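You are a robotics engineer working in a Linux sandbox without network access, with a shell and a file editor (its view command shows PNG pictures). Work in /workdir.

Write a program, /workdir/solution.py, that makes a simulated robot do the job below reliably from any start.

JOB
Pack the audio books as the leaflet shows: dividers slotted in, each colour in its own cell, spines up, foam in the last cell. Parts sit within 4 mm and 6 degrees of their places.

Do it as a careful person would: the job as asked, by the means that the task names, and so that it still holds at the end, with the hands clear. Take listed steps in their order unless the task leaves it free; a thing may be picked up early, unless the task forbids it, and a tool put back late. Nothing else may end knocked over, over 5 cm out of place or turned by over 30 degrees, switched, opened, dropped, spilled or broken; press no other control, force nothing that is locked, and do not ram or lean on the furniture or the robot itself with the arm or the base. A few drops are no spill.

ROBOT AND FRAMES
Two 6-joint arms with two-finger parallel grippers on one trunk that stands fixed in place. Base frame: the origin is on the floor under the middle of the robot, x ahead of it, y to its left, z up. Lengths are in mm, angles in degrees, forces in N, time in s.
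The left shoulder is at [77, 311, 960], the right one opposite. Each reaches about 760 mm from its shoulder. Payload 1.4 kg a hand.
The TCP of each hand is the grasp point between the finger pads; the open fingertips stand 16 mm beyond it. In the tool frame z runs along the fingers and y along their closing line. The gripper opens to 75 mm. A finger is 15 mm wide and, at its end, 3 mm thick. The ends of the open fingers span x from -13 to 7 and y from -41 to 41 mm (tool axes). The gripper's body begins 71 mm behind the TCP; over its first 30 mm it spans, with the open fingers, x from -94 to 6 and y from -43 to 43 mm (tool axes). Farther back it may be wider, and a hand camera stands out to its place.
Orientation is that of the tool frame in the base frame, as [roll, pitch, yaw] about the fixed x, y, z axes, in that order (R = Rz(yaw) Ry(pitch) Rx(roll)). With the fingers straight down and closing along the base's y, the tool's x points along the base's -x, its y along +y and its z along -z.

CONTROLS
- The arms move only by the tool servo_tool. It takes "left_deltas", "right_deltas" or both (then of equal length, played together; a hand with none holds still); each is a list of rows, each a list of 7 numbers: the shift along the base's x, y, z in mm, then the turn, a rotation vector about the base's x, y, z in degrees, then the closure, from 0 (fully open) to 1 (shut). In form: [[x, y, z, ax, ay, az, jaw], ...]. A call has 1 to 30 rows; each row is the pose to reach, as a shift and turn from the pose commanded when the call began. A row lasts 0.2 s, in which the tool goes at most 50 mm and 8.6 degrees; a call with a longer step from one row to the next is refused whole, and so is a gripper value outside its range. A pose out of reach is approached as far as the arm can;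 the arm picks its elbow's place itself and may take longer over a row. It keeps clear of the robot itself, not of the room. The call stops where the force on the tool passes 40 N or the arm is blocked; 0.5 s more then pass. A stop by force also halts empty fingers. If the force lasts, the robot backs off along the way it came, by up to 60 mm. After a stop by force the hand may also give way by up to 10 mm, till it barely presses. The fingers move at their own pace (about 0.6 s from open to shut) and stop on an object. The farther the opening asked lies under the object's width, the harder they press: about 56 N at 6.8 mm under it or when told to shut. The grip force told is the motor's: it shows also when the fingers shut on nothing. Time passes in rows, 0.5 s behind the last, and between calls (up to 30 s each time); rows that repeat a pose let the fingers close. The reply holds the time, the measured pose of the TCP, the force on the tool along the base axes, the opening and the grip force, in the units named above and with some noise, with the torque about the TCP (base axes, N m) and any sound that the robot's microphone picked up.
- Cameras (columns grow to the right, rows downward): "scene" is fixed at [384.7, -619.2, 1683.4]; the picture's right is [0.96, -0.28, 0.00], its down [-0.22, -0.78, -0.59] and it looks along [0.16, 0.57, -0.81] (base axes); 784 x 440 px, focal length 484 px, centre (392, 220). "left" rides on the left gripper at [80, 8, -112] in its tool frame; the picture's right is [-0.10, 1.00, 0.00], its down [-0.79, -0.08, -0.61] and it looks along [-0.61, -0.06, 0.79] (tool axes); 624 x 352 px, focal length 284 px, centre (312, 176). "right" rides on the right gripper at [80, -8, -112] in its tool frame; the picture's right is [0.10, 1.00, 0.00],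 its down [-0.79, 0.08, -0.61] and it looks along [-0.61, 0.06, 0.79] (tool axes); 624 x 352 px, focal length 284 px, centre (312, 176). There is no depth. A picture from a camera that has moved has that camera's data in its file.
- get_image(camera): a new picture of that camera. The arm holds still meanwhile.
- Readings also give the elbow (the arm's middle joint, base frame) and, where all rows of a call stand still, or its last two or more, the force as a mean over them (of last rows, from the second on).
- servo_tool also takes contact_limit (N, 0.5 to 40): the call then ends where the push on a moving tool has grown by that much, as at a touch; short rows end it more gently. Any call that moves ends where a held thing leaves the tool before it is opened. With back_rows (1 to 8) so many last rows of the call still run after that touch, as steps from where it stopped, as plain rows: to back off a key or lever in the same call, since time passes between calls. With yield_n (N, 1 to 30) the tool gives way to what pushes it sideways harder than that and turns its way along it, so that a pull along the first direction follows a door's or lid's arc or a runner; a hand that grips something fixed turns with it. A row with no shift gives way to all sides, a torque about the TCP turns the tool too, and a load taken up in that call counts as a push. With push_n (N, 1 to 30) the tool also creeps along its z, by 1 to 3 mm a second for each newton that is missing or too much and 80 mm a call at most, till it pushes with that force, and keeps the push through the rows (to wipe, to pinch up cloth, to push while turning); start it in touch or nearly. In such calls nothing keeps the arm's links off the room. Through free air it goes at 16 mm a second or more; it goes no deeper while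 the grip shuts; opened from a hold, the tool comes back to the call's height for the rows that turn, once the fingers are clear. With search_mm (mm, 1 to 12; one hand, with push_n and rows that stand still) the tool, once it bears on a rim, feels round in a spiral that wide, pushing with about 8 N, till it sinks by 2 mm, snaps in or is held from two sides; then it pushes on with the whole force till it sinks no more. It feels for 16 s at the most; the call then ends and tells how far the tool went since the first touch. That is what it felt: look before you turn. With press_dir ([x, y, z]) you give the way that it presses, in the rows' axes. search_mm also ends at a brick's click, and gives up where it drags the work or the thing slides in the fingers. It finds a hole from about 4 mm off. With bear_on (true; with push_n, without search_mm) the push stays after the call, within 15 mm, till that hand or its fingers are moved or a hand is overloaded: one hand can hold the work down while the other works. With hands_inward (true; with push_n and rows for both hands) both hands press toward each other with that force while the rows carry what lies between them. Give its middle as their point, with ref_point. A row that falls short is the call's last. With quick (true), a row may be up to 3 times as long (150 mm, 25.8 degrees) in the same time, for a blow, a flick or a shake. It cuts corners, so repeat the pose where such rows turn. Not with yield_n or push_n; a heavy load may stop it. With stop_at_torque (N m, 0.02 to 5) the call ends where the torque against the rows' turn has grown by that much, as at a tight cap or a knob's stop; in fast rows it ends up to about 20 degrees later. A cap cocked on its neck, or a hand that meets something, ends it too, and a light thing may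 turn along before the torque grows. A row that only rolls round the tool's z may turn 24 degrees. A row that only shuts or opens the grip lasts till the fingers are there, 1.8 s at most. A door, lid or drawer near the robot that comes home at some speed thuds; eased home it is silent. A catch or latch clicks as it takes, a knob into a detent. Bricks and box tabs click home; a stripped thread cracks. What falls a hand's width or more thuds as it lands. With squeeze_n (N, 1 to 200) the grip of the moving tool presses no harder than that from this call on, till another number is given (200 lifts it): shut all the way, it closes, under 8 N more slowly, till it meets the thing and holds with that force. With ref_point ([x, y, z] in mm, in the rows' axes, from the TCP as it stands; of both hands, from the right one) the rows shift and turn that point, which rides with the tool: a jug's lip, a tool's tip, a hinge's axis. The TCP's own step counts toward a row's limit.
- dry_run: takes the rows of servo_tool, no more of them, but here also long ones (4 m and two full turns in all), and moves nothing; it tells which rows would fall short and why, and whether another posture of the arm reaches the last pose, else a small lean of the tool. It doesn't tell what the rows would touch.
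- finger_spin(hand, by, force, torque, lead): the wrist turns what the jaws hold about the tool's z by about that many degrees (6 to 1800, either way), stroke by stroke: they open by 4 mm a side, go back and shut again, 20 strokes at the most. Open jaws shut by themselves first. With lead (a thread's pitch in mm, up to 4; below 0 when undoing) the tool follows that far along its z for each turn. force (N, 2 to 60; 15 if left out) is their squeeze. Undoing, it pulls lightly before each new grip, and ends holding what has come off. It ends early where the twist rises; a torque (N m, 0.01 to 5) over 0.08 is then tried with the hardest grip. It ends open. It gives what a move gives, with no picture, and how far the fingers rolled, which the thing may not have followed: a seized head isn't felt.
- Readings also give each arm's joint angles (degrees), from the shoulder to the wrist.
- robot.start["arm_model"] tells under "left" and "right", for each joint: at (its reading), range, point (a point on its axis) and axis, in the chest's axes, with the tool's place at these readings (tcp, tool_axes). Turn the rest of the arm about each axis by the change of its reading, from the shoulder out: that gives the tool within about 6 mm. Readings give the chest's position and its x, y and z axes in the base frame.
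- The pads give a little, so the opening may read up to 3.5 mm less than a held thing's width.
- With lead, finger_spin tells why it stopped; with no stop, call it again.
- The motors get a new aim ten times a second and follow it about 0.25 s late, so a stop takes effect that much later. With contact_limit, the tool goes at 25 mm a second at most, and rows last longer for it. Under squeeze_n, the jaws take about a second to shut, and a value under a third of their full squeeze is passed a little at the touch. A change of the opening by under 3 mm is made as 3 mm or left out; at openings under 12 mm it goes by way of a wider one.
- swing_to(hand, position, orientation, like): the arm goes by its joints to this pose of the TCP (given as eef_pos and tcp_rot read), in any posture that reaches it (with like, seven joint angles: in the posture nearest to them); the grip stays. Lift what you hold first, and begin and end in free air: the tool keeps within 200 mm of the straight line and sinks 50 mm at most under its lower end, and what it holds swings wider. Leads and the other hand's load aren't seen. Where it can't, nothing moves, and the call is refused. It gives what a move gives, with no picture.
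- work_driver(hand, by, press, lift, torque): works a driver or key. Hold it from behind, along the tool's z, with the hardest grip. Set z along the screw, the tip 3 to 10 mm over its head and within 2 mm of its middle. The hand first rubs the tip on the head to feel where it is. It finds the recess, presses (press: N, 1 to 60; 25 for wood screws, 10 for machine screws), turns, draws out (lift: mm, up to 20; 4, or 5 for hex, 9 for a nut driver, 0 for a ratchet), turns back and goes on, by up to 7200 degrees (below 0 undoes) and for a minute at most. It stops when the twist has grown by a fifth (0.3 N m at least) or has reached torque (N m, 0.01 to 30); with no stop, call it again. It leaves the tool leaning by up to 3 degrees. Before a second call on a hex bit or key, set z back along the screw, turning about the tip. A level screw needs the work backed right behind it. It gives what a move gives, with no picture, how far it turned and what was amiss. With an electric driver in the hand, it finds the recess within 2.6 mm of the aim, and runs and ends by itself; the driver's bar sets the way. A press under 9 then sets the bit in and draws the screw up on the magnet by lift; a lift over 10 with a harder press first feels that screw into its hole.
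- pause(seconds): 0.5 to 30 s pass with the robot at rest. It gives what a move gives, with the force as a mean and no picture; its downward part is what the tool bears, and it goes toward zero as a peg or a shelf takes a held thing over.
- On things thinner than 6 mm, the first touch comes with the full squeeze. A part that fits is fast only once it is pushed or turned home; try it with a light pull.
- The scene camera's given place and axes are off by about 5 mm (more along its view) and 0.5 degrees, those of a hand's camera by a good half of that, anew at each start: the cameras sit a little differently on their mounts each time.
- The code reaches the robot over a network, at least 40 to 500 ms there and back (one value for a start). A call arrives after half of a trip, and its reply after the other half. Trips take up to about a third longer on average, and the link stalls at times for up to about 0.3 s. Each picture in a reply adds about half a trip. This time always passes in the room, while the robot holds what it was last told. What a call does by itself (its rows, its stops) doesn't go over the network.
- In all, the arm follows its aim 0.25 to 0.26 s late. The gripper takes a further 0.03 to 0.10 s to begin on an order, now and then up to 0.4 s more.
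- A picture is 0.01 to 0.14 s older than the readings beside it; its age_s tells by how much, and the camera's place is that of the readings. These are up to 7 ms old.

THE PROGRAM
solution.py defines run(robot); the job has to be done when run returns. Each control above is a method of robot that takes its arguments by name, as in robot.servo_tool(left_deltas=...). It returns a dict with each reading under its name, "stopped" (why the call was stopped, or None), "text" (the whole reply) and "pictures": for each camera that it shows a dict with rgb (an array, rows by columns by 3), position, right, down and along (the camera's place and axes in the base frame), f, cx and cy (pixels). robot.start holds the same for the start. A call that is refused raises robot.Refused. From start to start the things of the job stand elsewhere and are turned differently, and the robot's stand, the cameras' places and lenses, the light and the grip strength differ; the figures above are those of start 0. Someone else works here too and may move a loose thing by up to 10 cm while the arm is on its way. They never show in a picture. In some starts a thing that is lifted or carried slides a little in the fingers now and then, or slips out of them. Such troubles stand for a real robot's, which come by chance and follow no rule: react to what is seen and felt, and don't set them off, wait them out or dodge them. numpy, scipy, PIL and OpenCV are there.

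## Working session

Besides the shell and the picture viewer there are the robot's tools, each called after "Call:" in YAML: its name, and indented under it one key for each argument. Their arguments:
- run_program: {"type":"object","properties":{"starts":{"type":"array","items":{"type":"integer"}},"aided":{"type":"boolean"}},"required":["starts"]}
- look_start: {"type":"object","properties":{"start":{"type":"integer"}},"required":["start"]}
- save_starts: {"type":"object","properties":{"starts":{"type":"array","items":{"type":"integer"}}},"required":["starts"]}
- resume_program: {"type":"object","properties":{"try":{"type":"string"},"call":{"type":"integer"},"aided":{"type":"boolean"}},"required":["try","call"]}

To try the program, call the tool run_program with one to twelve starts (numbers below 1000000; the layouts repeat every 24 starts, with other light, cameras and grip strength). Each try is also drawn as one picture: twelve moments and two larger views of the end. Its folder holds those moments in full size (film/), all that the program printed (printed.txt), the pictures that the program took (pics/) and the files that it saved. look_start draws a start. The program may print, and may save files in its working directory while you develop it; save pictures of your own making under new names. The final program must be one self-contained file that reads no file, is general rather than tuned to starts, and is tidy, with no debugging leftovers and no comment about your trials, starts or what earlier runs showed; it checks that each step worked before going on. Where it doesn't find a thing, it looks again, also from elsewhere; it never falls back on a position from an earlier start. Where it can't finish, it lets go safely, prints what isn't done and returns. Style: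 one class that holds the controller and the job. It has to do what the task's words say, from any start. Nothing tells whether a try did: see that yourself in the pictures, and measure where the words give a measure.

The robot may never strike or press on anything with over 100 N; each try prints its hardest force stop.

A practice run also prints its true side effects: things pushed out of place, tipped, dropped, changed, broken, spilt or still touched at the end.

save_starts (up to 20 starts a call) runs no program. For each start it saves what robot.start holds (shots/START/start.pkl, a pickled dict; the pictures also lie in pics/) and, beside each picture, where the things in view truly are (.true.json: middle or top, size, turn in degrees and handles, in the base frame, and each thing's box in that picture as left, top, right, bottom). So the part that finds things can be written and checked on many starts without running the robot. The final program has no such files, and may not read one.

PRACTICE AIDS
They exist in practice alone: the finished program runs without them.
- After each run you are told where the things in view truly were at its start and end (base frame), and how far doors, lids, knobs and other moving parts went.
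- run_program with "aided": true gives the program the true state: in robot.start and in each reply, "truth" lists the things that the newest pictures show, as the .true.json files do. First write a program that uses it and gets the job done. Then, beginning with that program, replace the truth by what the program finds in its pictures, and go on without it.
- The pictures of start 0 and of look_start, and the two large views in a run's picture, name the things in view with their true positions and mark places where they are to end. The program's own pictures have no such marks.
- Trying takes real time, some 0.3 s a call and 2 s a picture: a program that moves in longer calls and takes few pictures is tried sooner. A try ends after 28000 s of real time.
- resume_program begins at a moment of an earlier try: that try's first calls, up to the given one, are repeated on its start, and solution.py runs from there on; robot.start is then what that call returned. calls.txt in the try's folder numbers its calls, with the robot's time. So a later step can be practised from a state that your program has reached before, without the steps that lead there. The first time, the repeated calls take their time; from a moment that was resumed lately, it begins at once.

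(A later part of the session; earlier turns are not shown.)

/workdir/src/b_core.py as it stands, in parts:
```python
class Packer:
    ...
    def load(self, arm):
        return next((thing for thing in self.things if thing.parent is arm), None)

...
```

Call:
run_program:
  starts: [420,421,422,423,424,425,426,427,428,429,430,431]

```text
start 420: the program ran to its end; ended at 1227 s after 561 calls; force stops 0; side effects: none; picture: runs/040_start420/film.png
truly, at the start (base frame, mm): cassette box middle [582.0, 74.0, 768.0], turned -94.0 degrees; comb divider middle [395.0, 442.0, 770.0], turned 0.0 degrees; cross divider middle [395.0, 482.0, 770.0], turned 0.0 degrees; cross divider middle [395.0, -282.0, 770.0], turned 0.0 degrees; cross divider middle [395.0, -322.0, 770.0], turned 0.0 degrees; boxed cassette middle [329.0, -155.0, 781.0], turned -90.0 degrees; boxed cassette middle [461.0, 395.0, 781.0], turned -90.0 degrees; boxed cassette middle [461.0, -235.0, 781.0], turned -90.0 degrees; boxed cassette middle [461.0, 355.0, 781.0], turned -90.0 degrees; boxed cassette middle [329.0, -195.0, 781.0], turned -90.0 degrees; boxed cassette middle [329.0, 395.0, 781.0], turned -90.0 degrees; boxed cassette middle [329.0, -235.0, 781.0], turned -90.0 degrees; boxed cassette middle [461.0, 315.0, 781.0], turned -90.0 degrees; boxed cassette middle [329.0, 355.0, 781.0], turned -90.0 degrees; boxed cassette middle [461.0, -155.0, 781.0], turned -90.0 degrees; boxed cassette middle [329.0, -115.0, 781.0], turned -90.0 degrees
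truly, at the end (base frame, mm): cassette box middle [410.0, 19.0, 768.0], turned -88.0 degrees; comb divider middle [411.0, 20.0, 773.0], turned -88.0 degrees; cross divider middle [409.0, 60.0, 773.0], turned 2.0 degrees; boxed cassette middle [464.0, 89.0, 784.0], turned -88.0 degrees; boxed cassette middle [468.0, 72.0, 784.0], turned -88.0 degrees; boxed cassette middle [466.0, 51.0, 784.0], turned -89.0 degrees; boxed cassette middle [469.0, 33.0, 784.0], turned -88.0 degrees; boxed cassette middle [469.0, 9.0, 784.0], turned -88.0 degrees; boxed cassette middle [471.0, -9.0, 784.0], turned -88.0 degrees; boxed cassette middle [472.0, -30.0, 784.0], turned -88.0 degrees; boxed cassette middle [472.0, -49.0, 784.0], turned -88.0 degrees; boxed cassette middle [350.0, 70.0, 784.0], turned -88.0 degrees; boxed cassette middle [350.0, 87.0, 784.0], turned -88.0 degrees; boxed cassette middle [352.0, 28.0, 784.0], turned -88.0 degrees; boxed cassette middle [352.0, 45.0, 784.0], turned -88.0 degrees; boxed cassette middle [355.0, -14.0, 784.0], turned -87.0 degrees

start 421: the program ran to its end; ended at 1171 s after 535 calls; force stops 0; side effects: none; picture: runs/040_start421/film.png
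truly, at the start (base frame, mm): cassette box middle [621.0, 90.0, 768.0], turned 93.0 degrees; comb divider middle [495.0, 442.0, 770.0], turned 0.0 degrees; cross divider middle [495.0, 482.0, 770.0], turned 0.0 degrees; cross divider middle [495.0, -282.0, 770.0], turned 0.0 degrees; cross divider middle [495.0, -322.0, 770.0], turned 0.0 degrees; boxed cassette middle [429.0, -155.0, 781.0], turned -90.0 degrees; boxed cassette middle [561.0, 395.0, 781.0], turned -90.0 degrees; boxed cassette middle [561.0, -235.0, 781.0], turned -90.0 degrees; boxed cassette middle [561.0, 355.0, 781.0], turned -90.0 degrees; boxed cassette middle [429.0, -195.0, 781.0], turned -90.0 degrees; boxed cassette middle [429.0, 395.0, 781.0], turned -90.0 degrees; boxed cassette middle [429.0, -235.0, 781.0], turned -90.0 degrees; boxed cassette middle [561.0, 315.0, 781.0], turned -90.0 degrees; boxed cassette middle [429.0, 355.0, 781.0], turned -90.0 degrees; boxed cassette middle [561.0, -155.0, 781.0], turned -90.0 degrees; boxed cassette middle [429.0, -115.0, 781.0], turned -90.0 degrees
truly, at the end (base frame, mm): cassette box middle [446.0, 17.0, 768.0], turned 91.0 degrees; comb divider middle [444.0, 17.0, 773.0], turned -89.0 degrees; cross divider middle [444.0, 18.0, 773.0], turned 1.0 degrees; cross divider middle [445.0, -23.0, 773.0], turned 1.0 degrees; boxed cassette middle [387.0, -53.0, 784.0], turned -89.0 degrees; boxed cassette middle [388.0, -35.0, 784.0], turned -89.0 degrees; boxed cassette middle [387.0, -13.0, 784.0], turned -89.0 degrees; boxed cassette middle [386.0, 7.0, 784.0], turned -89.0 degrees; boxed cassette middle [386.0, 29.0, 784.0], turned -89.0 degrees; boxed cassette middle [388.0, 48.0, 784.0], turned -89.0 degrees; boxed cassette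 middle [386.0, 70.0, 784.0], turned -90.0 degrees; boxed cassette middle [386.0, 87.0, 784.0], turned -90.0 degrees; boxed cassette middle [503.0, -33.0, 784.0], turned -89.0 degrees; boxed cassette middle [503.0, -51.0, 784.0], turned -90.0 degrees; boxed cassette middle [502.0, 8.0, 784.0], turned -89.0 degrees; boxed cassette middle [504.0, -10.0, 784.0], turned -89.0 degrees

start 422: the program ran to its end; ended at 1158 s after 618 calls; force stops 0; side effects: none; picture: runs/040_start422/film.png
truly, at the start (base frame, mm): cassette box middle [618.0, 27.0, 768.0], turned 28.0 degrees; comb divider middle [445.0, 392.0, 770.0], turned 0.0 degrees; cross divider middle [445.0, 432.0, 770.0], turned 0.0 degrees; cross divider middle [445.0, -332.0, 770.0], turned 0.0 degrees; cross divider middle [445.0, -372.0, 770.0], turned 0.0 degrees; boxed cassette middle [379.0, -205.0, 781.0], turned -90.0 degrees; boxed cassette middle [511.0, 345.0, 781.0], turned -90.0 degrees; boxed cassette middle [511.0, -285.0, 781.0], turned -90.0 degrees; boxed cassette middle [511.0, 305.0, 781.0], turned -90.0 degrees; boxed cassette middle [379.0, -245.0, 781.0], turned -90.0 degrees; boxed cassette middle [379.0, 345.0, 781.0], turned -90.0 degrees; boxed cassette middle [379.0, -285.0, 781.0], turned -90.0 degrees; boxed cassette middle [511.0, 265.0, 781.0], turned -90.0 degrees; boxed cassette middle [379.0, 305.0, 781.0], turned -90.0 degrees; boxed cassette middle [511.0, -205.0, 781.0], turned -90.0 degrees; boxed cassette middle [379.0, -165.0, 781.0], turned -90.0 degrees
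truly, at the end (base frame, mm): cassette box middle [418.0, 3.0, 768.0], turned 89.0 degrees; comb divider middle [416.0, 4.0, 773.0], turned -91.0 degrees; boxed cassette middle [358.0, -67.0, 784.0], turned -91.0 degrees; boxed cassette middle [358.0, -49.0, 784.0], turned -91.0 degrees; boxed cassette middle [358.0, -25.0, 784.0], turned -91.0 degrees; boxed cassette middle [358.0, -7.0, 784.0], turned -91.0 degrees; boxed cassette middle [359.0, 16.0, 784.0], turned -91.0 degrees; boxed cassette middle [359.0, 34.0, 784.0], turned -91.0 degrees; boxed cassette middle [359.0, 57.0, 784.0], turned -91.0 degrees; boxed cassette middle [359.0, 74.0, 784.0], turned -91.0 degrees; boxed cassette middle [473.0, -49.0, 784.0], turned -91.0 degrees; boxed cassette middle [475.0, -66.0, 784.0], turned -91.0 degrees; boxed cassette middle [474.0, -7.0, 784.0], turned -90.0 degrees; boxed cassette middle [474.0, -24.0, 784.0], turned -90.0 degrees; boxed cassette middle [475.0, 31.0, 784.0], turned -91.0 degrees; boxed cassette middle [474.0, 14.0, 784.0], turned -91.0 degrees

start 423: the program ran to its end; ended at 1246 s after 578 calls; force stops 0; side effects: none; picture: runs/040_start423/film.png
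truly, at the start (base frame, mm): cassette box middle [619.0, 55.0, 768.0], turned -81.0 degrees; comb divider middle [495.0, 442.0, 770.0], turned 0.0 degrees; cross divider middle [495.0, 482.0, 770.0], turned 0.0 degrees; cross divider middle [495.0, -282.0, 770.0], turned 0.0 degrees; cross divider middle [495.0, -322.0, 770.0], turned 0.0 degrees; boxed cassette middle [429.0, -155.0, 781.0], turned -90.0 degrees; boxed cassette middle [561.0, 395.0, 781.0], turned -90.0 degrees; boxed cassette middle [561.0, -235.0, 781.0], turned -90.0 degrees; boxed cassette middle [561.0, 355.0, 781.0], turned -90.0 degrees; boxed cassette middle [429.0, -195.0, 781.0], turned -90.0 degrees; boxed cassette middle [429.0, 395.0, 781.0], turned -90.0 degrees; boxed cassette middle [429.0, -235.0, 781.0], turned -90.0 degrees; boxed cassette middle [561.0, 315.0, 781.0], turned -90.0 degrees; boxed cassette middle [429.0, 355.0, 781.0], turned -90.0 degrees; boxed cassette middle [561.0, -155.0, 781.0], turned -90.0 degrees; boxed cassette middle [429.0, -115.0, 781.0], turned -90.0 degrees
truly, at the end (base frame, mm): cassette box middle [450.0, 13.0, 768.0], turned -90.0 degrees; comb divider middle [451.0, 13.0, 773.0], turned -90.0 degrees; cross divider middle [450.0, 12.0, 773.0], turned 0.0 degrees; cross divider middle [451.0, -29.0, 773.0], turned 0.0 degrees; boxed cassette middle [508.0, 82.0, 784.0], turned -90.0 degrees; boxed cassette middle [510.0, 64.0, 784.0], turned -90.0 degrees; boxed cassette middle [509.0, 40.0, 784.0], turned -90.0 degrees; boxed cassette middle [509.0, 23.0, 784.0], turned -90.0 degrees; boxed cassette middle [509.0, 2.0, 784.0], turned -90.0 degrees; boxed cassette middle [510.0, -19.0, 784.0], turned -90.0 degrees; boxed cassette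 middle [507.0, -41.0, 784.0], turned -90.0 degrees; boxed cassette middle [509.0, -58.0, 784.0], turned -90.0 degrees; boxed cassette middle [394.0, 64.0, 784.0], turned -90.0 degrees; boxed cassette middle [392.0, 83.0, 784.0], turned -91.0 degrees; boxed cassette middle [393.0, 23.0, 784.0], turned -91.0 degrees; boxed cassette middle [394.0, 43.0, 784.0], turned -91.0 degrees

start 424: the program ran to its end; ended at 1117 s after 582 calls; force stops 0; side effects: none; picture: runs/040_start424/film.png
truly, at the start (base frame, mm): cassette box middle [616.0, 43.0, 768.0], turned -87.0 degrees; comb divider middle [495.0, 442.0, 770.0], turned 0.0 degrees; cross divider middle [495.0, 482.0, 770.0], turned 0.0 degrees; cross divider middle [495.0, -282.0, 770.0], turned 0.0 degrees; cross divider middle [495.0, -322.0, 770.0], turned 0.0 degrees; boxed cassette middle [429.0, -155.0, 781.0], turned -90.0 degrees; boxed cassette middle [561.0, 395.0, 781.0], turned -90.0 degrees; boxed cassette middle [561.0, -235.0, 781.0], turned -90.0 degrees; boxed cassette middle [561.0, 355.0, 781.0], turned -90.0 degrees; boxed cassette middle [429.0, -195.0, 781.0], turned -90.0 degrees; boxed cassette middle [429.0, 395.0, 781.0], turned -90.0 degrees; boxed cassette middle [429.0, -235.0, 781.0], turned -90.0 degrees; boxed cassette middle [561.0, 315.0, 781.0], turned -90.0 degrees; boxed cassette middle [429.0, 355.0, 781.0], turned -90.0 degrees; boxed cassette middle [561.0, -155.0, 781.0], turned -90.0 degrees; boxed cassette middle [429.0, -115.0, 781.0], turned -90.0 degrees
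truly, at the end (base frame, mm): cassette box middle [459.0, 22.0, 768.0], turned -89.0 degrees; comb divider middle [460.0, 22.0, 773.0], turned -89.0 degrees; cross divider middle [460.0, 21.0, 773.0], turned 1.0 degrees; cross divider middle [461.0, -20.0, 773.0], turned 1.0 degrees; boxed cassette middle [516.0, 91.0, 784.0], turned -89.0 degrees; boxed cassette middle [517.0, 74.0, 784.0], turned -89.0 degrees; boxed cassette middle [516.0, 50.0, 784.0], turned -89.0 degrees; boxed cassette middle [518.0, 33.0, 784.0], turned -89.0 degrees; boxed cassette middle [518.0, 9.0, 784.0], turned -89.0 degrees; boxed cassette middle [518.0, -9.0, 784.0], turned -89.0 degrees; boxed cassette middle [519.0, -31.0, 784.0], turned -89.0 degrees; boxed cassette middle [519.0, -48.0, 784.0], turned -89.0 degrees; boxed cassette middle [403.0, 72.0, 784.0], turned -89.0 degrees; boxed cassette middle [402.0, 89.0, 784.0], turned -89.0 degrees; boxed cassette middle [403.0, 31.0, 784.0], turned -89.0 degrees; boxed cassette middle [402.0, 51.0, 784.0], turned -89.0 degrees

start 425: the program ran to its end; ended at 1350 s after 579 calls; force stops 0; side effects: none; picture: runs/040_start425/film.png
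truly, at the start (base frame, mm): cassette box middle [630.0, 28.0, 768.0], turned 167.0 degrees; comb divider middle [495.0, 392.0, 770.0], turned 0.0 degrees; cross divider middle [495.0, 432.0, 770.0], turned 0.0 degrees; cross divider middle [495.0, -332.0, 770.0], turned 0.0 degrees; cross divider middle [495.0, -372.0, 770.0], turned 0.0 degrees; boxed cassette middle [429.0, -205.0, 781.0], turned -90.0 degrees; boxed cassette middle [561.0, 345.0, 781.0], turned -90.0 degrees; boxed cassette middle [561.0, -285.0, 781.0], turned -90.0 degrees; boxed cassette middle [561.0, 305.0, 781.0], turned -90.0 degrees; boxed cassette middle [429.0, -245.0, 781.0], turned -90.0 degrees; boxed cassette middle [429.0, 345.0, 781.0], turned -90.0 degrees; boxed cassette middle [429.0, -285.0, 781.0], turned -90.0 degrees; boxed cassette middle [561.0, 265.0, 781.0], turned -90.0 degrees; boxed cassette middle [429.0, 305.0, 781.0], turned -90.0 degrees; boxed cassette middle [561.0, -205.0, 781.0], turned -90.0 degrees; boxed cassette middle [429.0, -165.0, 781.0], turned -90.0 degrees
truly, at the end (base frame, mm): cassette box middle [455.0, -2.0, 768.0], turned 90.0 degrees; comb divider middle [454.0, -1.0, 773.0], turned -90.0 degrees; cross divider middle [454.0, -1.0, 773.0], turned 0.0 degrees; cross divider middle [455.0, -42.0, 773.0], turned 0.0 degrees; boxed cassette middle [397.0, -72.0, 784.0], turned -90.0 degrees; boxed cassette middle [396.0, -53.0, 784.0], turned -90.0 degrees; boxed cassette middle [396.0, -30.0, 784.0], turned -90.0 degrees; boxed cassette middle [396.0, -12.0, 784.0], turned -90.0 degrees; boxed cassette middle [397.0, 10.0, 784.0], turned -90.0 degrees; boxed cassette middle [396.0, 29.0, 784.0], turned -90.0 degrees; boxed cassette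 middle [396.0, 50.0, 784.0], turned -90.0 degrees; boxed cassette middle [396.0, 68.0, 784.0], turned -90.0 degrees; boxed cassette middle [512.0, -52.0, 784.0], turned -90.0 degrees; boxed cassette middle [514.0, -71.0, 784.0], turned -90.0 degrees; boxed cassette middle [514.0, -11.0, 784.0], turned -90.0 degrees; boxed cassette middle [510.0, -29.0, 784.0], turned -90.0 degrees

start 426: the program ran to its end; ended at 1092 s after 532 calls; force stops 0; side effects: none; picture: runs/040_start426/film.png
truly, at the start (base frame, mm): cassette box middle [599.0, 6.0, 768.0], turned -100.0 degrees; comb divider middle [445.0, 392.0, 770.0], turned 0.0 degrees; cross divider middle [445.0, 432.0, 770.0], turned 0.0 degrees; cross divider middle [445.0, -332.0, 770.0], turned 0.0 degrees; cross divider middle [445.0, -372.0, 770.0], turned 0.0 degrees; boxed cassette middle [379.0, -205.0, 781.0], turned -90.0 degrees; boxed cassette middle [511.0, 345.0, 781.0], turned -90.0 degrees; boxed cassette middle [511.0, -285.0, 781.0], turned -90.0 degrees; boxed cassette middle [511.0, 305.0, 781.0], turned -90.0 degrees; boxed cassette middle [379.0, -245.0, 781.0], turned -90.0 degrees; boxed cassette middle [379.0, 345.0, 781.0], turned -90.0 degrees; boxed cassette middle [379.0, -285.0, 781.0], turned -90.0 degrees; boxed cassette middle [511.0, 265.0, 781.0], turned -90.0 degrees; boxed cassette middle [379.0, 305.0, 781.0], turned -90.0 degrees; boxed cassette middle [511.0, -205.0, 781.0], turned -90.0 degrees; boxed cassette middle [379.0, -165.0, 781.0], turned -90.0 degrees
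truly, at the end (base frame, mm): cassette box middle [413.0, 7.0, 768.0], turned -89.0 degrees; comb divider middle [414.0, 7.0, 773.0], turned -89.0 degrees; cross divider middle [414.0, -35.0, 773.0], turned 1.0 degrees; boxed cassette middle [471.0, 78.0, 784.0], turned -90.0 degrees; boxed cassette middle [470.0, 59.0, 784.0], turned -90.0 degrees; boxed cassette middle [472.0, 35.0, 784.0], turned -90.0 degrees; boxed cassette middle [471.0, 18.0, 784.0], turned -90.0 degrees; boxed cassette middle [473.0, -7.0, 784.0], turned -89.0 degrees; boxed cassette middle [472.0, -24.0, 784.0], turned -89.0 degrees; boxed cassette middle [471.0, -45.0, 784.0], turned -89.0 degrees; boxed cassette middle [472.0, -63.0, 784.0], turned -90.0 degrees; boxed cassette middle [357.0, 58.0, 784.0], turned -89.0 degrees; boxed cassette middle [355.0, 77.0, 784.0], turned -90.0 degrees; boxed cassette middle [354.0, 16.0, 784.0], turned -90.0 degrees; boxed cassette middle [357.0, 34.0, 784.0], turned -90.0 degrees; boxed cassette middle [357.0, -25.0, 784.0], turned -90.0 degrees

start 427: the program ran to its end; ended at 1159 s after 544 calls; force stops 0; side effects: none; picture: runs/040_start427/film.png
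truly, at the start (base frame, mm): cassette box middle [598.0, 53.0, 768.0], turned 79.0 degrees; comb divider middle [445.0, 442.0, 770.0], turned 0.0 degrees; cross divider middle [445.0, 482.0, 770.0], turned 0.0 degrees; cross divider middle [445.0, -282.0, 770.0], turned 0.0 degrees; cross divider middle [445.0, -322.0, 770.0], turned 0.0 degrees; boxed cassette middle [379.0, -155.0, 781.0], turned -90.0 degrees; boxed cassette middle [511.0, 395.0, 781.0], turned -90.0 degrees; boxed cassette middle [511.0, -235.0, 781.0], turned -90.0 degrees; boxed cassette middle [511.0, 355.0, 781.0], turned -90.0 degrees; boxed cassette middle [379.0, -195.0, 781.0], turned -90.0 degrees; boxed cassette middle [379.0, 395.0, 781.0], turned -90.0 degrees; boxed cassette middle [379.0, -235.0, 781.0], turned -90.0 degrees; boxed cassette middle [511.0, 315.0, 781.0], turned -90.0 degrees; boxed cassette middle [379.0, 355.0, 781.0], turned -90.0 degrees; boxed cassette middle [511.0, -155.0, 781.0], turned -90.0 degrees; boxed cassette middle [379.0, -115.0, 781.0], turned -90.0 degrees
truly, at the end (base frame, mm): cassette box middle [412.0, 22.0, 768.0], turned 92.0 degrees; comb divider middle [411.0, 22.0, 773.0], turned -88.0 degrees; cross divider middle [410.0, 64.0, 773.0], turned 2.0 degrees; cross divider middle [411.0, 23.0, 773.0], turned 2.0 degrees; boxed cassette middle [356.0, -49.0, 784.0], turned -88.0 degrees; boxed cassette middle [355.0, -31.0, 784.0], turned -88.0 degrees; boxed cassette middle [355.0, -9.0, 784.0], turned -88.0 degrees; boxed cassette middle [353.0, 10.0, 784.0], turned -88.0 degrees; boxed cassette middle [353.0, 34.0, 784.0], turned -88.0 degrees; boxed cassette middle [352.0, 52.0, 784.0], turned -88.0 degrees; boxed cassette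 middle [351.0, 74.0, 784.0], turned -88.0 degrees; boxed cassette middle [351.0, 91.0, 784.0], turned -88.0 degrees; boxed cassette middle [471.0, -27.0, 784.0], turned -88.0 degrees; boxed cassette middle [472.0, -45.0, 784.0], turned -88.0 degrees; boxed cassette middle [469.0, 15.0, 784.0], turned -88.0 degrees; boxed cassette middle [469.0, -6.0, 784.0], turned -88.0 degrees

start 428: the program ran to its end; ended at 1406 s after 614 calls; force stops 0; side effects: none; picture: runs/040_start428/film.png
truly, at the start (base frame, mm): cassette box middle [611.0, 52.0, 768.0], turned -90.0 degrees; comb divider middle [495.0, 442.0, 770.0], turned 0.0 degrees; cross divider middle [495.0, 482.0, 770.0], turned 0.0 degrees; cross divider middle [495.0, -282.0, 770.0], turned 0.0 degrees; cross divider middle [495.0, -322.0, 770.0], turned 0.0 degrees; boxed cassette middle [429.0, -155.0, 781.0], turned -90.0 degrees; boxed cassette middle [561.0, 395.0, 781.0], turned -90.0 degrees; boxed cassette middle [561.0, -235.0, 781.0], turned -90.0 degrees; boxed cassette middle [561.0, 355.0, 781.0], turned -90.0 degrees; boxed cassette middle [429.0, -195.0, 781.0], turned -90.0 degrees; boxed cassette middle [429.0, 395.0, 781.0], turned -90.0 degrees; boxed cassette middle [429.0, -235.0, 781.0], turned -90.0 degrees; boxed cassette middle [561.0, 315.0, 781.0], turned -90.0 degrees; boxed cassette middle [429.0, 355.0, 781.0], turned -90.0 degrees; boxed cassette middle [561.0, -155.0, 781.0], turned -90.0 degrees; boxed cassette middle [429.0, -115.0, 781.0], turned -90.0 degrees
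truly, at the end (base frame, mm): cassette box middle [453.0, 20.0, 768.0], turned -89.0 degrees; comb divider middle [454.0, 20.0, 773.0], turned -89.0 degrees; cross divider middle [454.0, 19.0, 773.0], turned 0.0 degrees; cross divider middle [454.0, -22.0, 773.0], turned 1.0 degrees; boxed cassette middle [510.0, 89.0, 784.0], turned -90.0 degrees; boxed cassette middle [511.0, 71.0, 784.0], turned -90.0 degrees; boxed cassette middle [510.0, 48.0, 784.0], turned -89.0 degrees; boxed cassette middle [511.0, 30.0, 784.0], turned -89.0 degrees; boxed cassette middle [512.0, 8.0, 784.0], turned -89.0 degrees; boxed cassette middle [511.0, -12.0, 784.0], turned -89.0 degrees; boxed cassette middle [513.0, -33.0, 784.0], turned -90.0 degrees; boxed cassette middle [511.0, -51.0, 784.0], turned -89.0 degrees; boxed cassette middle [394.0, 70.0, 784.0], turned -90.0 degrees; boxed cassette middle [397.0, 89.0, 784.0], turned -90.0 degrees; boxed cassette middle [396.0, 29.0, 784.0], turned -90.0 degrees; boxed cassette middle [395.0, 48.0, 784.0], turned -90.0 degrees

start 429: the program ran to its end; ended at 1343 s after 565 calls; force stops 0; side effects: none; picture: runs/040_start429/film.png
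truly, at the start (base frame, mm): cassette box middle [608.0, 68.0, 768.0], turned -168.0 degrees; comb divider middle [495.0, 442.0, 770.0], turned 0.0 degrees; cross divider middle [495.0, 482.0, 770.0], turned 0.0 degrees; cross divider middle [495.0, -282.0, 770.0], turned 0.0 degrees; cross divider middle [495.0, -322.0, 770.0], turned 0.0 degrees; boxed cassette middle [429.0, -155.0, 781.0], turned -90.0 degrees; boxed cassette middle [561.0, 395.0, 781.0], turned -90.0 degrees; boxed cassette middle [561.0, -235.0, 781.0], turned -90.0 degrees; boxed cassette middle [561.0, 355.0, 781.0], turned -90.0 degrees; boxed cassette middle [429.0, -195.0, 781.0], turned -90.0 degrees; boxed cassette middle [429.0, 395.0, 781.0], turned -90.0 degrees; boxed cassette middle [429.0, -235.0, 781.0], turned -90.0 degrees; boxed cassette middle [561.0, 315.0, 781.0], turned -90.0 degrees; boxed cassette middle [429.0, 355.0, 781.0], turned -90.0 degrees; boxed cassette middle [561.0, -155.0, 781.0], turned -90.0 degrees; boxed cassette middle [429.0, -115.0, 781.0], turned -90.0 degrees
truly, at the end (base frame, mm): cassette box middle [457.0, 22.0, 768.0], turned -88.0 degrees; comb divider middle [458.0, 22.0, 773.0], turned -88.0 degrees; cross divider middle [457.0, 21.0, 773.0], turned 2.0 degrees; cross divider middle [459.0, -20.0, 773.0], turned 2.0 degrees; boxed cassette middle [513.0, 92.0, 784.0], turned -88.0 degrees; boxed cassette middle [514.0, 75.0, 784.0], turned -88.0 degrees; boxed cassette middle [516.0, 50.0, 784.0], turned -88.0 degrees; boxed cassette middle [516.0, 33.0, 784.0], turned -88.0 degrees; boxed cassette middle [516.0, 9.0, 784.0], turned -88.0 degrees; boxed cassette middle [517.0, -8.0, 784.0], turned -88.0 degrees; boxed cassette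 middle [516.0, -30.0, 784.0], turned -89.0 degrees; boxed cassette middle [516.0, -48.0, 784.0], turned -88.0 degrees; boxed cassette middle [399.0, 71.0, 784.0], turned -89.0 degrees; boxed cassette middle [398.0, 90.0, 784.0], turned -88.0 degrees; boxed cassette middle [400.0, 29.0, 784.0], turned -89.0 degrees; boxed cassette middle [400.0, 48.0, 784.0], turned -89.0 degrees

start 430: the program ran to its end; ended at 1229 s after 555 calls; force stops 0; side effects: none; picture: runs/040_start430/film.png
truly, at the start (base frame, mm): cassette box middle [601.0, 18.0, 768.0], turned -109.0 degrees; comb divider middle [495.0, 392.0, 770.0], turned 0.0 degrees; cross divider middle [495.0, 432.0, 770.0], turned 0.0 degrees; cross divider middle [495.0, -332.0, 770.0], turned 0.0 degrees; cross divider middle [495.0, -372.0, 770.0], turned 0.0 degrees; boxed cassette middle [429.0, -205.0, 781.0], turned -90.0 degrees; boxed cassette middle [561.0, 345.0, 781.0], turned -90.0 degrees; boxed cassette middle [561.0, -285.0, 781.0], turned -90.0 degrees; boxed cassette middle [561.0, 305.0, 781.0], turned -90.0 degrees; boxed cassette middle [429.0, -245.0, 781.0], turned -90.0 degrees; boxed cassette middle [429.0, 345.0, 781.0], turned -90.0 degrees; boxed cassette middle [429.0, -285.0, 781.0], turned -90.0 degrees; boxed cassette middle [561.0, 265.0, 781.0], turned -90.0 degrees; boxed cassette middle [429.0, 305.0, 781.0], turned -90.0 degrees; boxed cassette middle [561.0, -205.0, 781.0], turned -90.0 degrees; boxed cassette middle [429.0, -165.0, 781.0], turned -90.0 degrees
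truly, at the end (base frame, mm): cassette box middle [455.0, 3.0, 768.0], turned -91.0 degrees; comb divider middle [456.0, 3.0, 773.0], turned -91.0 degrees; cross divider middle [455.0, 2.0, 773.0], turned -1.0 degrees; cross divider middle [455.0, -39.0, 773.0], turned -1.0 degrees; boxed cassette middle [513.0, 72.0, 784.0], turned -91.0 degrees; boxed cassette middle [513.0, 53.0, 784.0], turned -91.0 degrees; boxed cassette middle [514.0, 30.0, 784.0], turned -90.0 degrees; boxed cassette middle [514.0, 12.0, 784.0], turned -91.0 degrees; boxed cassette middle [514.0, -11.0, 784.0], turned -91.0 degrees; boxed cassette middle [514.0, -30.0, 784.0], turned -91.0 degrees; boxed cassette middle [513.0, -51.0, 784.0], turned -91.0 degrees; boxed cassette middle [512.0, -69.0, 784.0], turned -91.0 degrees; boxed cassette middle [400.0, 54.0, 784.0], turned -91.0 degrees; boxed cassette middle [397.0, 73.0, 784.0], turned -91.0 degrees; boxed cassette middle [397.0, 13.0, 784.0], turned -91.0 degrees; boxed cassette middle [398.0, 32.0, 784.0], turned -91.0 degrees

start 431: the program ran to its end; ended at 1152 s after 586 calls; force stops 0; side effects: none; picture: runs/040_start431/film.png
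truly, at the start (base frame, mm): cassette box middle [671.0, 73.0, 768.0], turned -77.0 degrees; comb divider middle [495.0, 442.0, 770.0], turned 0.0 degrees; cross divider middle [495.0, 482.0, 770.0], turned 0.0 degrees; cross divider middle [495.0, -282.0, 770.0], turned 0.0 degrees; cross divider middle [495.0, -322.0, 770.0], turned 0.0 degrees; boxed cassette middle [429.0, -155.0, 781.0], turned -90.0 degrees; boxed cassette middle [561.0, 395.0, 781.0], turned -90.0 degrees; boxed cassette middle [561.0, -235.0, 781.0], turned -90.0 degrees; boxed cassette middle [561.0, 355.0, 781.0], turned -90.0 degrees; boxed cassette middle [429.0, -195.0, 781.0], turned -90.0 degrees; boxed cassette middle [429.0, 395.0, 781.0], turned -90.0 degrees; boxed cassette middle [429.0, -235.0, 781.0], turned -90.0 degrees; boxed cassette middle [561.0, 315.0, 781.0], turned -90.0 degrees; boxed cassette middle [429.0, 355.0, 781.0], turned -90.0 degrees; boxed cassette middle [561.0, -155.0, 781.0], turned -90.0 degrees; boxed cassette middle [429.0, -115.0, 781.0], turned -90.0 degrees
truly, at the end (base frame, mm): cassette box middle [452.0, 23.0, 768.0], turned -88.0 degrees; comb divider middle [453.0, 23.0, 773.0], turned -88.0 degrees; cross divider middle [453.0, 23.0, 773.0], turned 1.0 degrees; cross divider middle [454.0, -19.0, 773.0], turned 2.0 degrees; boxed cassette middle [507.0, 94.0, 784.0], turned -88.0 degrees; boxed cassette middle [509.0, 75.0, 784.0], turned -88.0 degrees; boxed cassette middle [509.0, 54.0, 784.0], turned -89.0 degrees; boxed cassette middle [511.0, 35.0, 784.0], turned -89.0 degrees; boxed cassette middle [509.0, 13.0, 784.0], turned -88.0 degrees; boxed cassette middle [512.0, -7.0, 784.0], turned -88.0 degrees; boxed cassette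 middle [513.0, -28.0, 784.0], turned -89.0 degrees; boxed cassette middle [512.0, -46.0, 784.0], turned -88.0 degrees; boxed cassette middle [392.0, 72.0, 784.0], turned -89.0 degrees; boxed cassette middle [392.0, 90.0, 784.0], turned -89.0 degrees; boxed cassette middle [394.0, 32.0, 784.0], turned -89.0 degrees; boxed cassette middle [393.0, 51.0, 784.0], turned -89.0 degrees
```

```bash
cd /workdir; for d in runs/040_start*; do echo "== $d"; grep -E '^(Trying|Left for|Stopping|   !!|Not packed|The box|The hands|Traceback|HANDOVER|DRAG|REGRIP|SETDOWN)' $d/log.txt | cut -c1-150; done; ls runs/040_start420 | grep -v -E 'fit|view'
```

```text
== runs/040_start420
Trying again: the blue cassette caught on the rim
The box is packed.
== runs/040_start421
The box is packed.
== runs/040_start422
Trying again: the far end of the cross divider doesn't go in
Trying again: the far end of the cross divider doesn't go in
Trying again: the far end of the cross divider doesn't go in
Trying again: the green cassette caught on the rim
Trying again: the far end of the purple cassette doesn't go in
Trying again: the purple cassette caught on the rim
The box is packed.
== runs/040_start423
The box is packed.
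== runs/040_start424
   !! call 230 446.1 stopped in row 7 (right hand): the held thing left the tool; the commanded pose is now the measured one [[541.0, -227.1, 866.3]]
Trying again: the yellow cassette slipped out of the fingers
Trying again: the orange cassette caught on the rim
The box is packed.
== runs/040_start425
Trying again: the cross divider isn't where it was
   !! call 218 524.8 stopped in row 6 (left hand): the held thing left the tool; the commanded pose is now the measured one [[548.9, 303.6, 854.0]]
Trying again: the yellow cassette slipped out of the fingers
The box is packed.
== runs/040_start426
The box is packed.
== runs/040_start427
Trying again: the fingers don't get down to the foam
The box is packed.
== runs/040_start428
   !! call 364 797.8 stopped in row 8 (left hand): the held thing left the tool; the commanded pose is now the measured one [[434.2, 357.9, 868.5]]
Trying again: the green cassette slipped out of the fingers
   !! call 379 843.1 stopped in row 8 (left hand): the held thing left the tool; the commanded pose is now the measured one [[436.7, 357.0, 862.6]]
Trying again: the green cassette slipped out of the fingers
SETDOWN foam [387.6 198.5 740.    0.    0.    0. ] #571
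The box is packed.
== runs/040_start429
SETDOWN foam [395.6 189.  740.    0.    0.    0. ] #534
The box is packed.
== runs/040_start430
The box is packed.
== runs/040_start431
   !! call 374 722.8 stopped in row 7 (left hand): the held thing left the tool; the commanded pose is now the measured one [[431.4, 351.5, 861.7]]
Trying again: the green cassette slipped out of the fingers
SETDOWN foam [392.6 188.5 740.    0.    0.    0. ] #552
The box is packed.
calls.txt
film
film.png
log.txt
pics
printed.txt
solution.py
```

View /workdir/runs/040_start425/film.png

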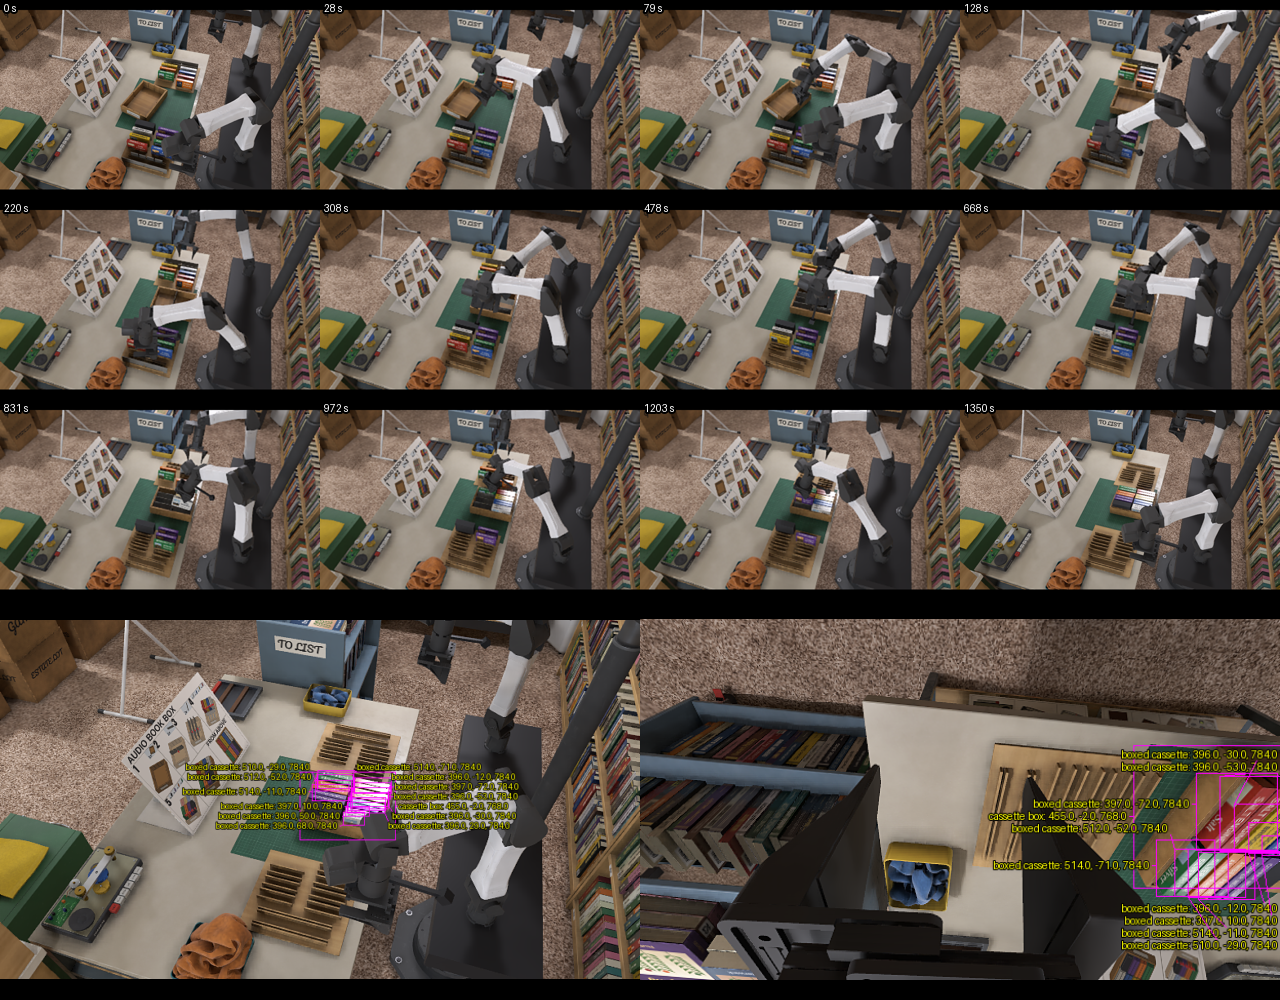

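```bash
cd /workdir; cat > fin.py <<'E'
import sys,glob,cv2,numpy as np
ims=[]
for d in sorted(glob.glob(f'runs/{sys.argv[1]}_start*')):
    ps=sorted(glob.glob(d+'/pics/*.png'),key=lambda p:int(p.split('/')[-1].split('_')[0]))
    im=cv2.imread(ps[-1])[0:330,110:530].copy()
    cv2.putText(im,d.split('start')[1]+' '+ps[-1].split('/')[-1],(4,16),0,.55,(0,255,255),2);ims.append(im)
while len(ims)%4: ims.append(ims[0]*0)
cv2.imwrite('v/m.png',np.vstack([np.hstack(ims[i:i+4]) for i in range(0,len(ims),4)]))
E
ls runs/040_start420/pics | tail -4; ls runs/040_start420/pics | wc -l; python3 fin.py 040
```

```text
613_left.json
613_left.png
616_right.json
616_right.png
468
```

View /workdir/v/m.png

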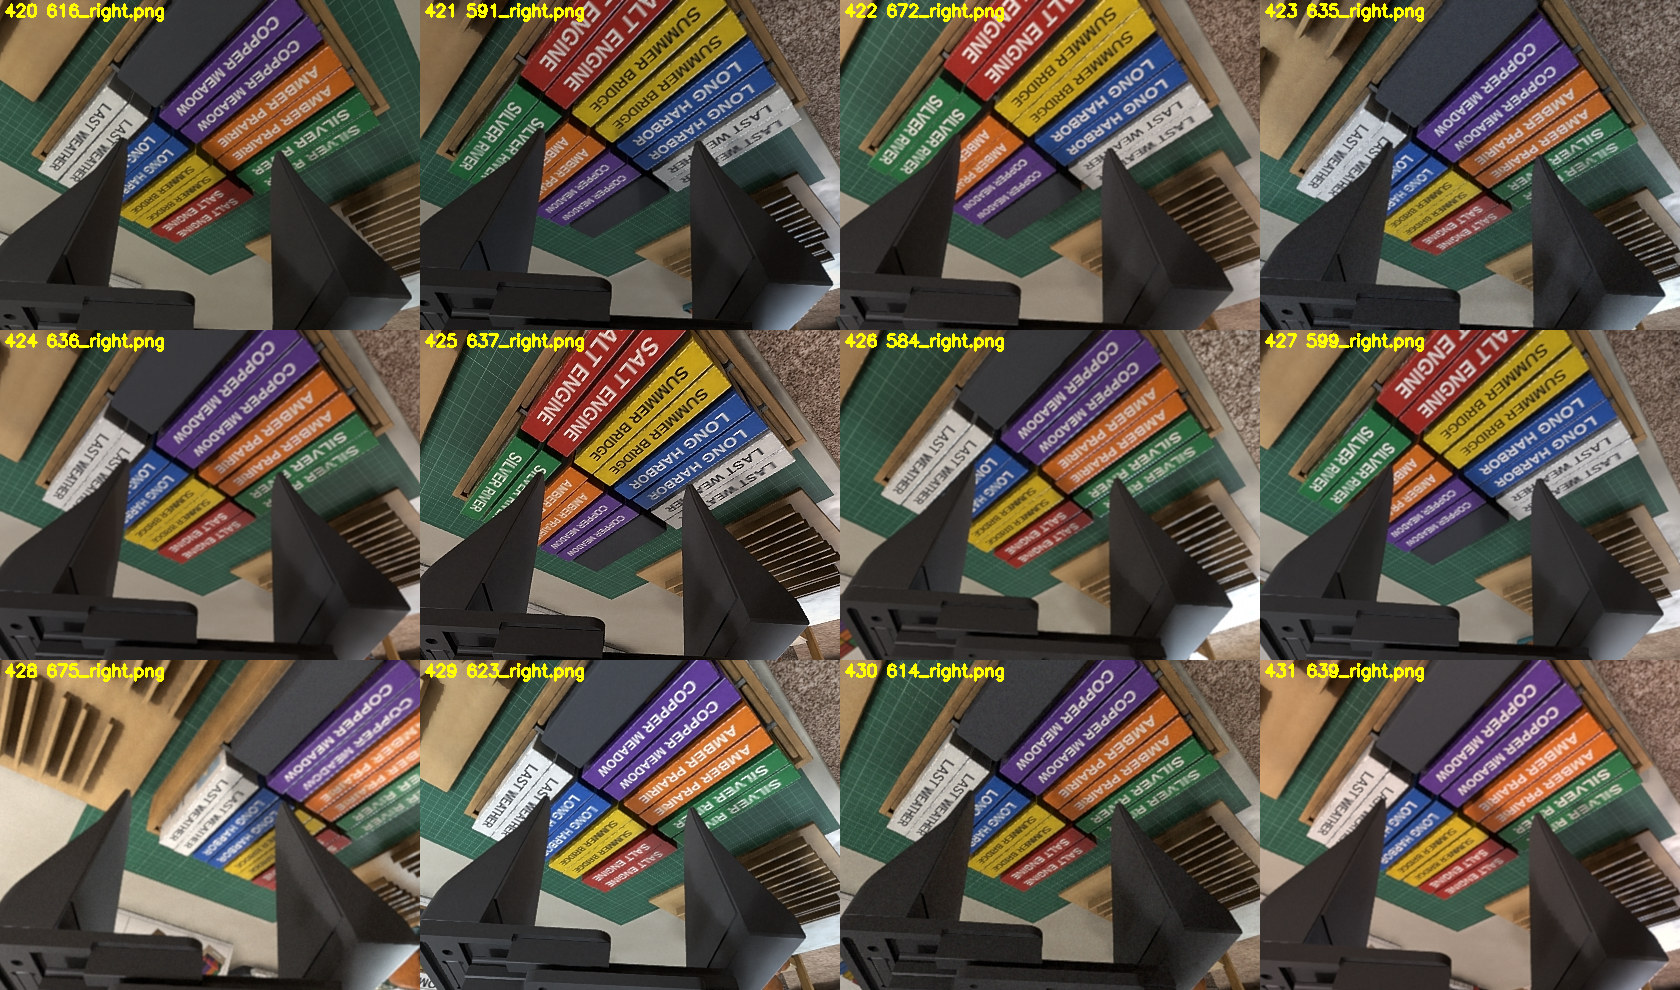

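```bash
cd /workdir; ls v | head -80; ls runs | head -20; cat start0/pics/000_scene.json | head -40; ls shots/0 shots/0/pics; python3 -c "
import json;d=json.load(open('shots/1/pics/000_scene.true.json'));print(json.dumps(d)[:2500])"
```

```text
005_start12.pkl
005_start12_1.png
005_start12_10.png
005_start12_11.png
005_start12_12.png
005_start12_13.png
005_start12_14.png
005_start12_15.png
005_start12_16.png
005_start12_17.png
005_start12_18.png
005_start12_19.png
005_start12_2.png
005_start12_20.png
005_start12_21.png
005_start12_22.png
005_start12_23.png
005_start12_24.png
005_start12_25.png
005_start12_26.png
005_start12_27.png
005_start12_28.png
005_start12_29.png
005_start12_3.png
005_start12_30.png
005_start12_31.png
005_start12_32.png
005_start12_33.png
005_start12_34.png
005_start12_35.png
005_start12_36.png
005_start12_37.png
005_start12_38.png
005_start12_39.png
005_start12_4.png
005_start12_40.png
005_start12_41.png
005_start12_42.png
005_start12_43.png
005_start12_44.png
005_start12_45.png
005_start12_46.png
005_start12_47.png
005_start12_48.png
005_start12_49.png
005_start12_5.png
005_start12_50.png
005_start12_51.png
005_start12_52.png
005_start12_53.png
005_start12_54.png
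005_start12_55.png
005_start12_56.png
005_start12_57.png
005_start12_58.png
005_start12_59.png
005_start12_6.png
005_start12_60.png
005_start12_61.png
005_start12_62.png
005_start12_63.png
005_start12_64.png
005_start12_65.png
005_start12_66.png
005_start12_67.png
005_start12_68.png
005_start12_69.png
005_start12_7.png
005_start12_70.png
005_start12_71.png
005_start12_72.png
005_start12_73.png
005_start12_74.png
005_start12_75.png
005_start12_76.png
005_start12_8.png
005_start12_9.png
005_start12_b.pkl
005_start8.pkl
005_start8_1.png
002_start1
004_start12
005_start12
005_start8
006_start0
006_start8
007_start24
007_start25
007_start26
007_start27
007_start28
007_start29
007_start30
007_start31
007_start32
007_start33
007_start34
007_start35
008_start24
008_start32
{"position": [384.7, -619.2, 1683.4], "right": [0.9608, -0.2774, 0.0], "down": [-0.2242, -0.7766, -0.5887], "along": [0.1633, 0.5656, -0.8084], "f": 484.1, "cx": 392.0, "cy": 220.0, "age_s": 0.092}shots/0:
pics
start.pkl

shots/0/pics:
000_left.json
000_left.png
000_left.true.json
000_right.json
000_right.png
000_right.true.json
000_scene.json
000_scene.png
000_scene.true.json
{"time_s": 0.0, "things": [{"name": "cassette box", "centre": [697.0, -3.0, 768.0], "size": [181.0, 250.0, 57.0], "yaw": 92.0, "tilt": 0, "foot_top_z": [740.0, 797.0], "box": [366, 164, 489, 261]}, {"name": "comb divider", "centre": [495.0, 392.0, 770.0], "size": [167.0, 3.0, 48.0], "yaw": 0.0, "tilt": 3, "foot_top_z": [746.0, 794.0], "box": [278, 108, 337, 125]}, {"name": "cross divider", "centre": [495.0, 432.0, 770.0], "size": [235.0, 3.0, 48.0], "yaw": 0.0, "tilt": 3, "foot_top_z": [746.0, 794.0], "box": [263, 97, 346, 128]}, {"name": "cross divider", "centre": [495.0, -332.0, 770.0], "size": [235.0, 3.0, 48.0], "yaw": 0.0, "tilt": 3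, "foot_top_z": [746.0, 794.0], "box": [333, 339, 447, 384]}, {"name": "cross divider", "centre": [495.0, -372.0, 770.0], "size": [235.0, 3.0, 48.0], "yaw": 0.0, "tilt": 3, "foot_top_z": [746.0, 794.0], "box": [339, 358, 455, 404]}, {"name": "boxed cassette", "centre": [429.0, -205.0, 781.0], "size": [17.0, 109.0, 70.0], "yaw": -90.0, "tilt": 0, "foot_top_z": [746.0, 816.0], "box": [314, 295, 368, 328]}, {"name": "boxed cassette", "centre": [561.0, 345.0, 781.0], "size": [17.0, 109.0, 70.0], "yaw": -90.0, "tilt": 0, "foot_top_z": [746.0, 816.0], "box": [314, 109, 355, 140]}, {"name": "boxed cassette", "centre": [561.0, -285.0, 781.0], "size": [17.0, 109.0, 70.0], "yaw": -90.0, "tilt": 0, "foot_top_z": [746.0, 816.0], "box": [388, 310, 442, 346]}, {"name": "boxed cassette", "centre": [561.0, 305.0, 781.0], "size": [17.0, 109.0, 70.0], "yaw": -90.0, "tilt": 0, "foot_top_z": [746.0, 816.0], "box": [318, 119, 359, 150]}, {"name": "boxed cassette", "centre": [429.0, -245.0, 781.0], "size": [17.0, 109.0, 70.0], "yaw": -90.0, "tilt": 0, "foot_top_z": [746.0, 816.0], "box": [319, 312, 374, 346]}, {"name": "boxed cassette", "centre": [429.0, 345.0, 781.0], "size": [17.0, 109.0, 70.0], "yaw": -90.0, "tilt": 0, "foot_top_z": [746.0, 816.0], "box": [266, 119, 308, 138]}, {"name": "boxed cassette", "centre": [429.0, -285.0, 781.0], "size": [17.0, 109.0, 70.0], "yaw": -90.0, "tilt": 0, "foot_top_z": [746.0, 816.0], "box": [324, 330, 380, 366]}, {"name": "boxed cassette", "centre": [561.0, 265.0, 781.0], "size": [17.0, 109.0, 70.0], "yaw": -90.0, "tilt": 0, "foot_top_z": [746.0, 816.0], "box": [321, 128, 364, 160]}, {"name": "boxed cassette", "centre": [429.0, 305.0, 781.0], "size": [17.0, 109.0, 70.0], "yaw": -90.0, "tilt": 0, "foot_top_z": [746.0, 816.0], "box": [269, 129, 312, 149]},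 {"name": "boxed cassette", "centre": [561.0, -205.0,
```

```bash
cd /workdir; ls v | grep -v '^00[0-9]_start' | head -60; ls pics | head; ls runs/002_start1 runs/002_start1/pics | head -60; ls runs/040_start425/film
```

```text
a.png
a.txt
b.png
b.txt
err37.npy
err37.pkl
err39.npy
err39.pkl
err43.npy
err43.pkl
err44.npy
err44.pkl
err45.npy
err45.pkl
err46.npy
err46.pkl
g_005_start12_left0.png
g_005_start12_left3.png
g_005_start12_right0.png
g_005_start12_right3.png
g_005_start8_left0.png
g_005_start8_left3.png
g_005_start8_right0.png
g_005_start8_right3.png
m.png
m1.png
n.png
s24.png
s25.png
s26.png
s27.png
s28.png
s29.png
s30.png
s31.png
s32.png
s33.png
s34.png
s35.png
runs/002_start1:
pics

runs/002_start1/pics:
000_left.json
000_left.png
000_right.json
000_right.png
000_scene.json
000_scene.png
00_0s.png
01_28s.png
02_79s.png
03_128s.png
04_220s.png
05_308s.png
06_478s.png
07_668s.png
08_831s.png
09_972s.png
10_1203s.png
11_1350s.png
```

```bash
cd /workdir; python3 - <<'E'
import cv2,numpy as np,glob,json
a=cv2.imread('runs/040_start425/film/11_1350s.png');print(a.shape)
b=cv2.imread('runs/040_start425/pics/000_scene.png');print(b.shape)
cv2.imwrite('v/m.png',np.vstack([cv2.resize(a,(1176,660)),cv2.resize(b,(1176,660))]))
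E
ls runs | tr '\n' ' ' | cut -c1-1500; grep -il leaflet *.py | head
```

```text
(400, 640, 3)
(440, 784, 3)
002_start1 004_start12 005_start12 005_start8 006_start0 006_start8 007_start24 007_start25 007_start26 007_start27 007_start28 007_start29 007_start30 007_start31 007_start32 007_start33 007_start34 007_start35 008_start24 008_start32 009_start36 009_start37 009_start38 009_start39 009_start40 009_start41 009_start42 009_start43 009_start44 009_start45 009_start46 009_start47 010_start49 010_start55 010_start58 010_start68 011_start1 011_start2 012_start3 012_start4 013_start5 014_start49 014_start55 014_start58 014_start68 015_start13 015_start2 015_start20 015_start5 016_start13 017_start13 018_start13 018_start3 019_start13 020_start100 020_start101 020_start102 020_start103 021_start100 022_start100 022_start101 022_start106 022_start58 023_start100 024_start100 024_start101 024_start106 024_start58 025_start107 025_start108 025_start109 025_start110 025_start111 025_start112 025_start113 025_start114 025_start115 025_start116 025_start117 025_start118 026_start200 026_start201 026_start202 026_start203 026_start204 026_start205 026_start206 026_start207 027_start210 027_start211 027_start212 027_start213 027_start214 027_start215 028_start216 028_start217 028_start218 028_start220 028_start221 029_start221 030_start218 030_start221 030_start222 030_start223 030_start224 030_start225 031_start226 031_start227 031_start228 031_start229 031_start230 031_start231 032_start227 033_start226 033_start229 033_start231 033_start232 033_start233 033_start234 034_start240 034_star
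packer.py
sol_keep.py
solution.py
```

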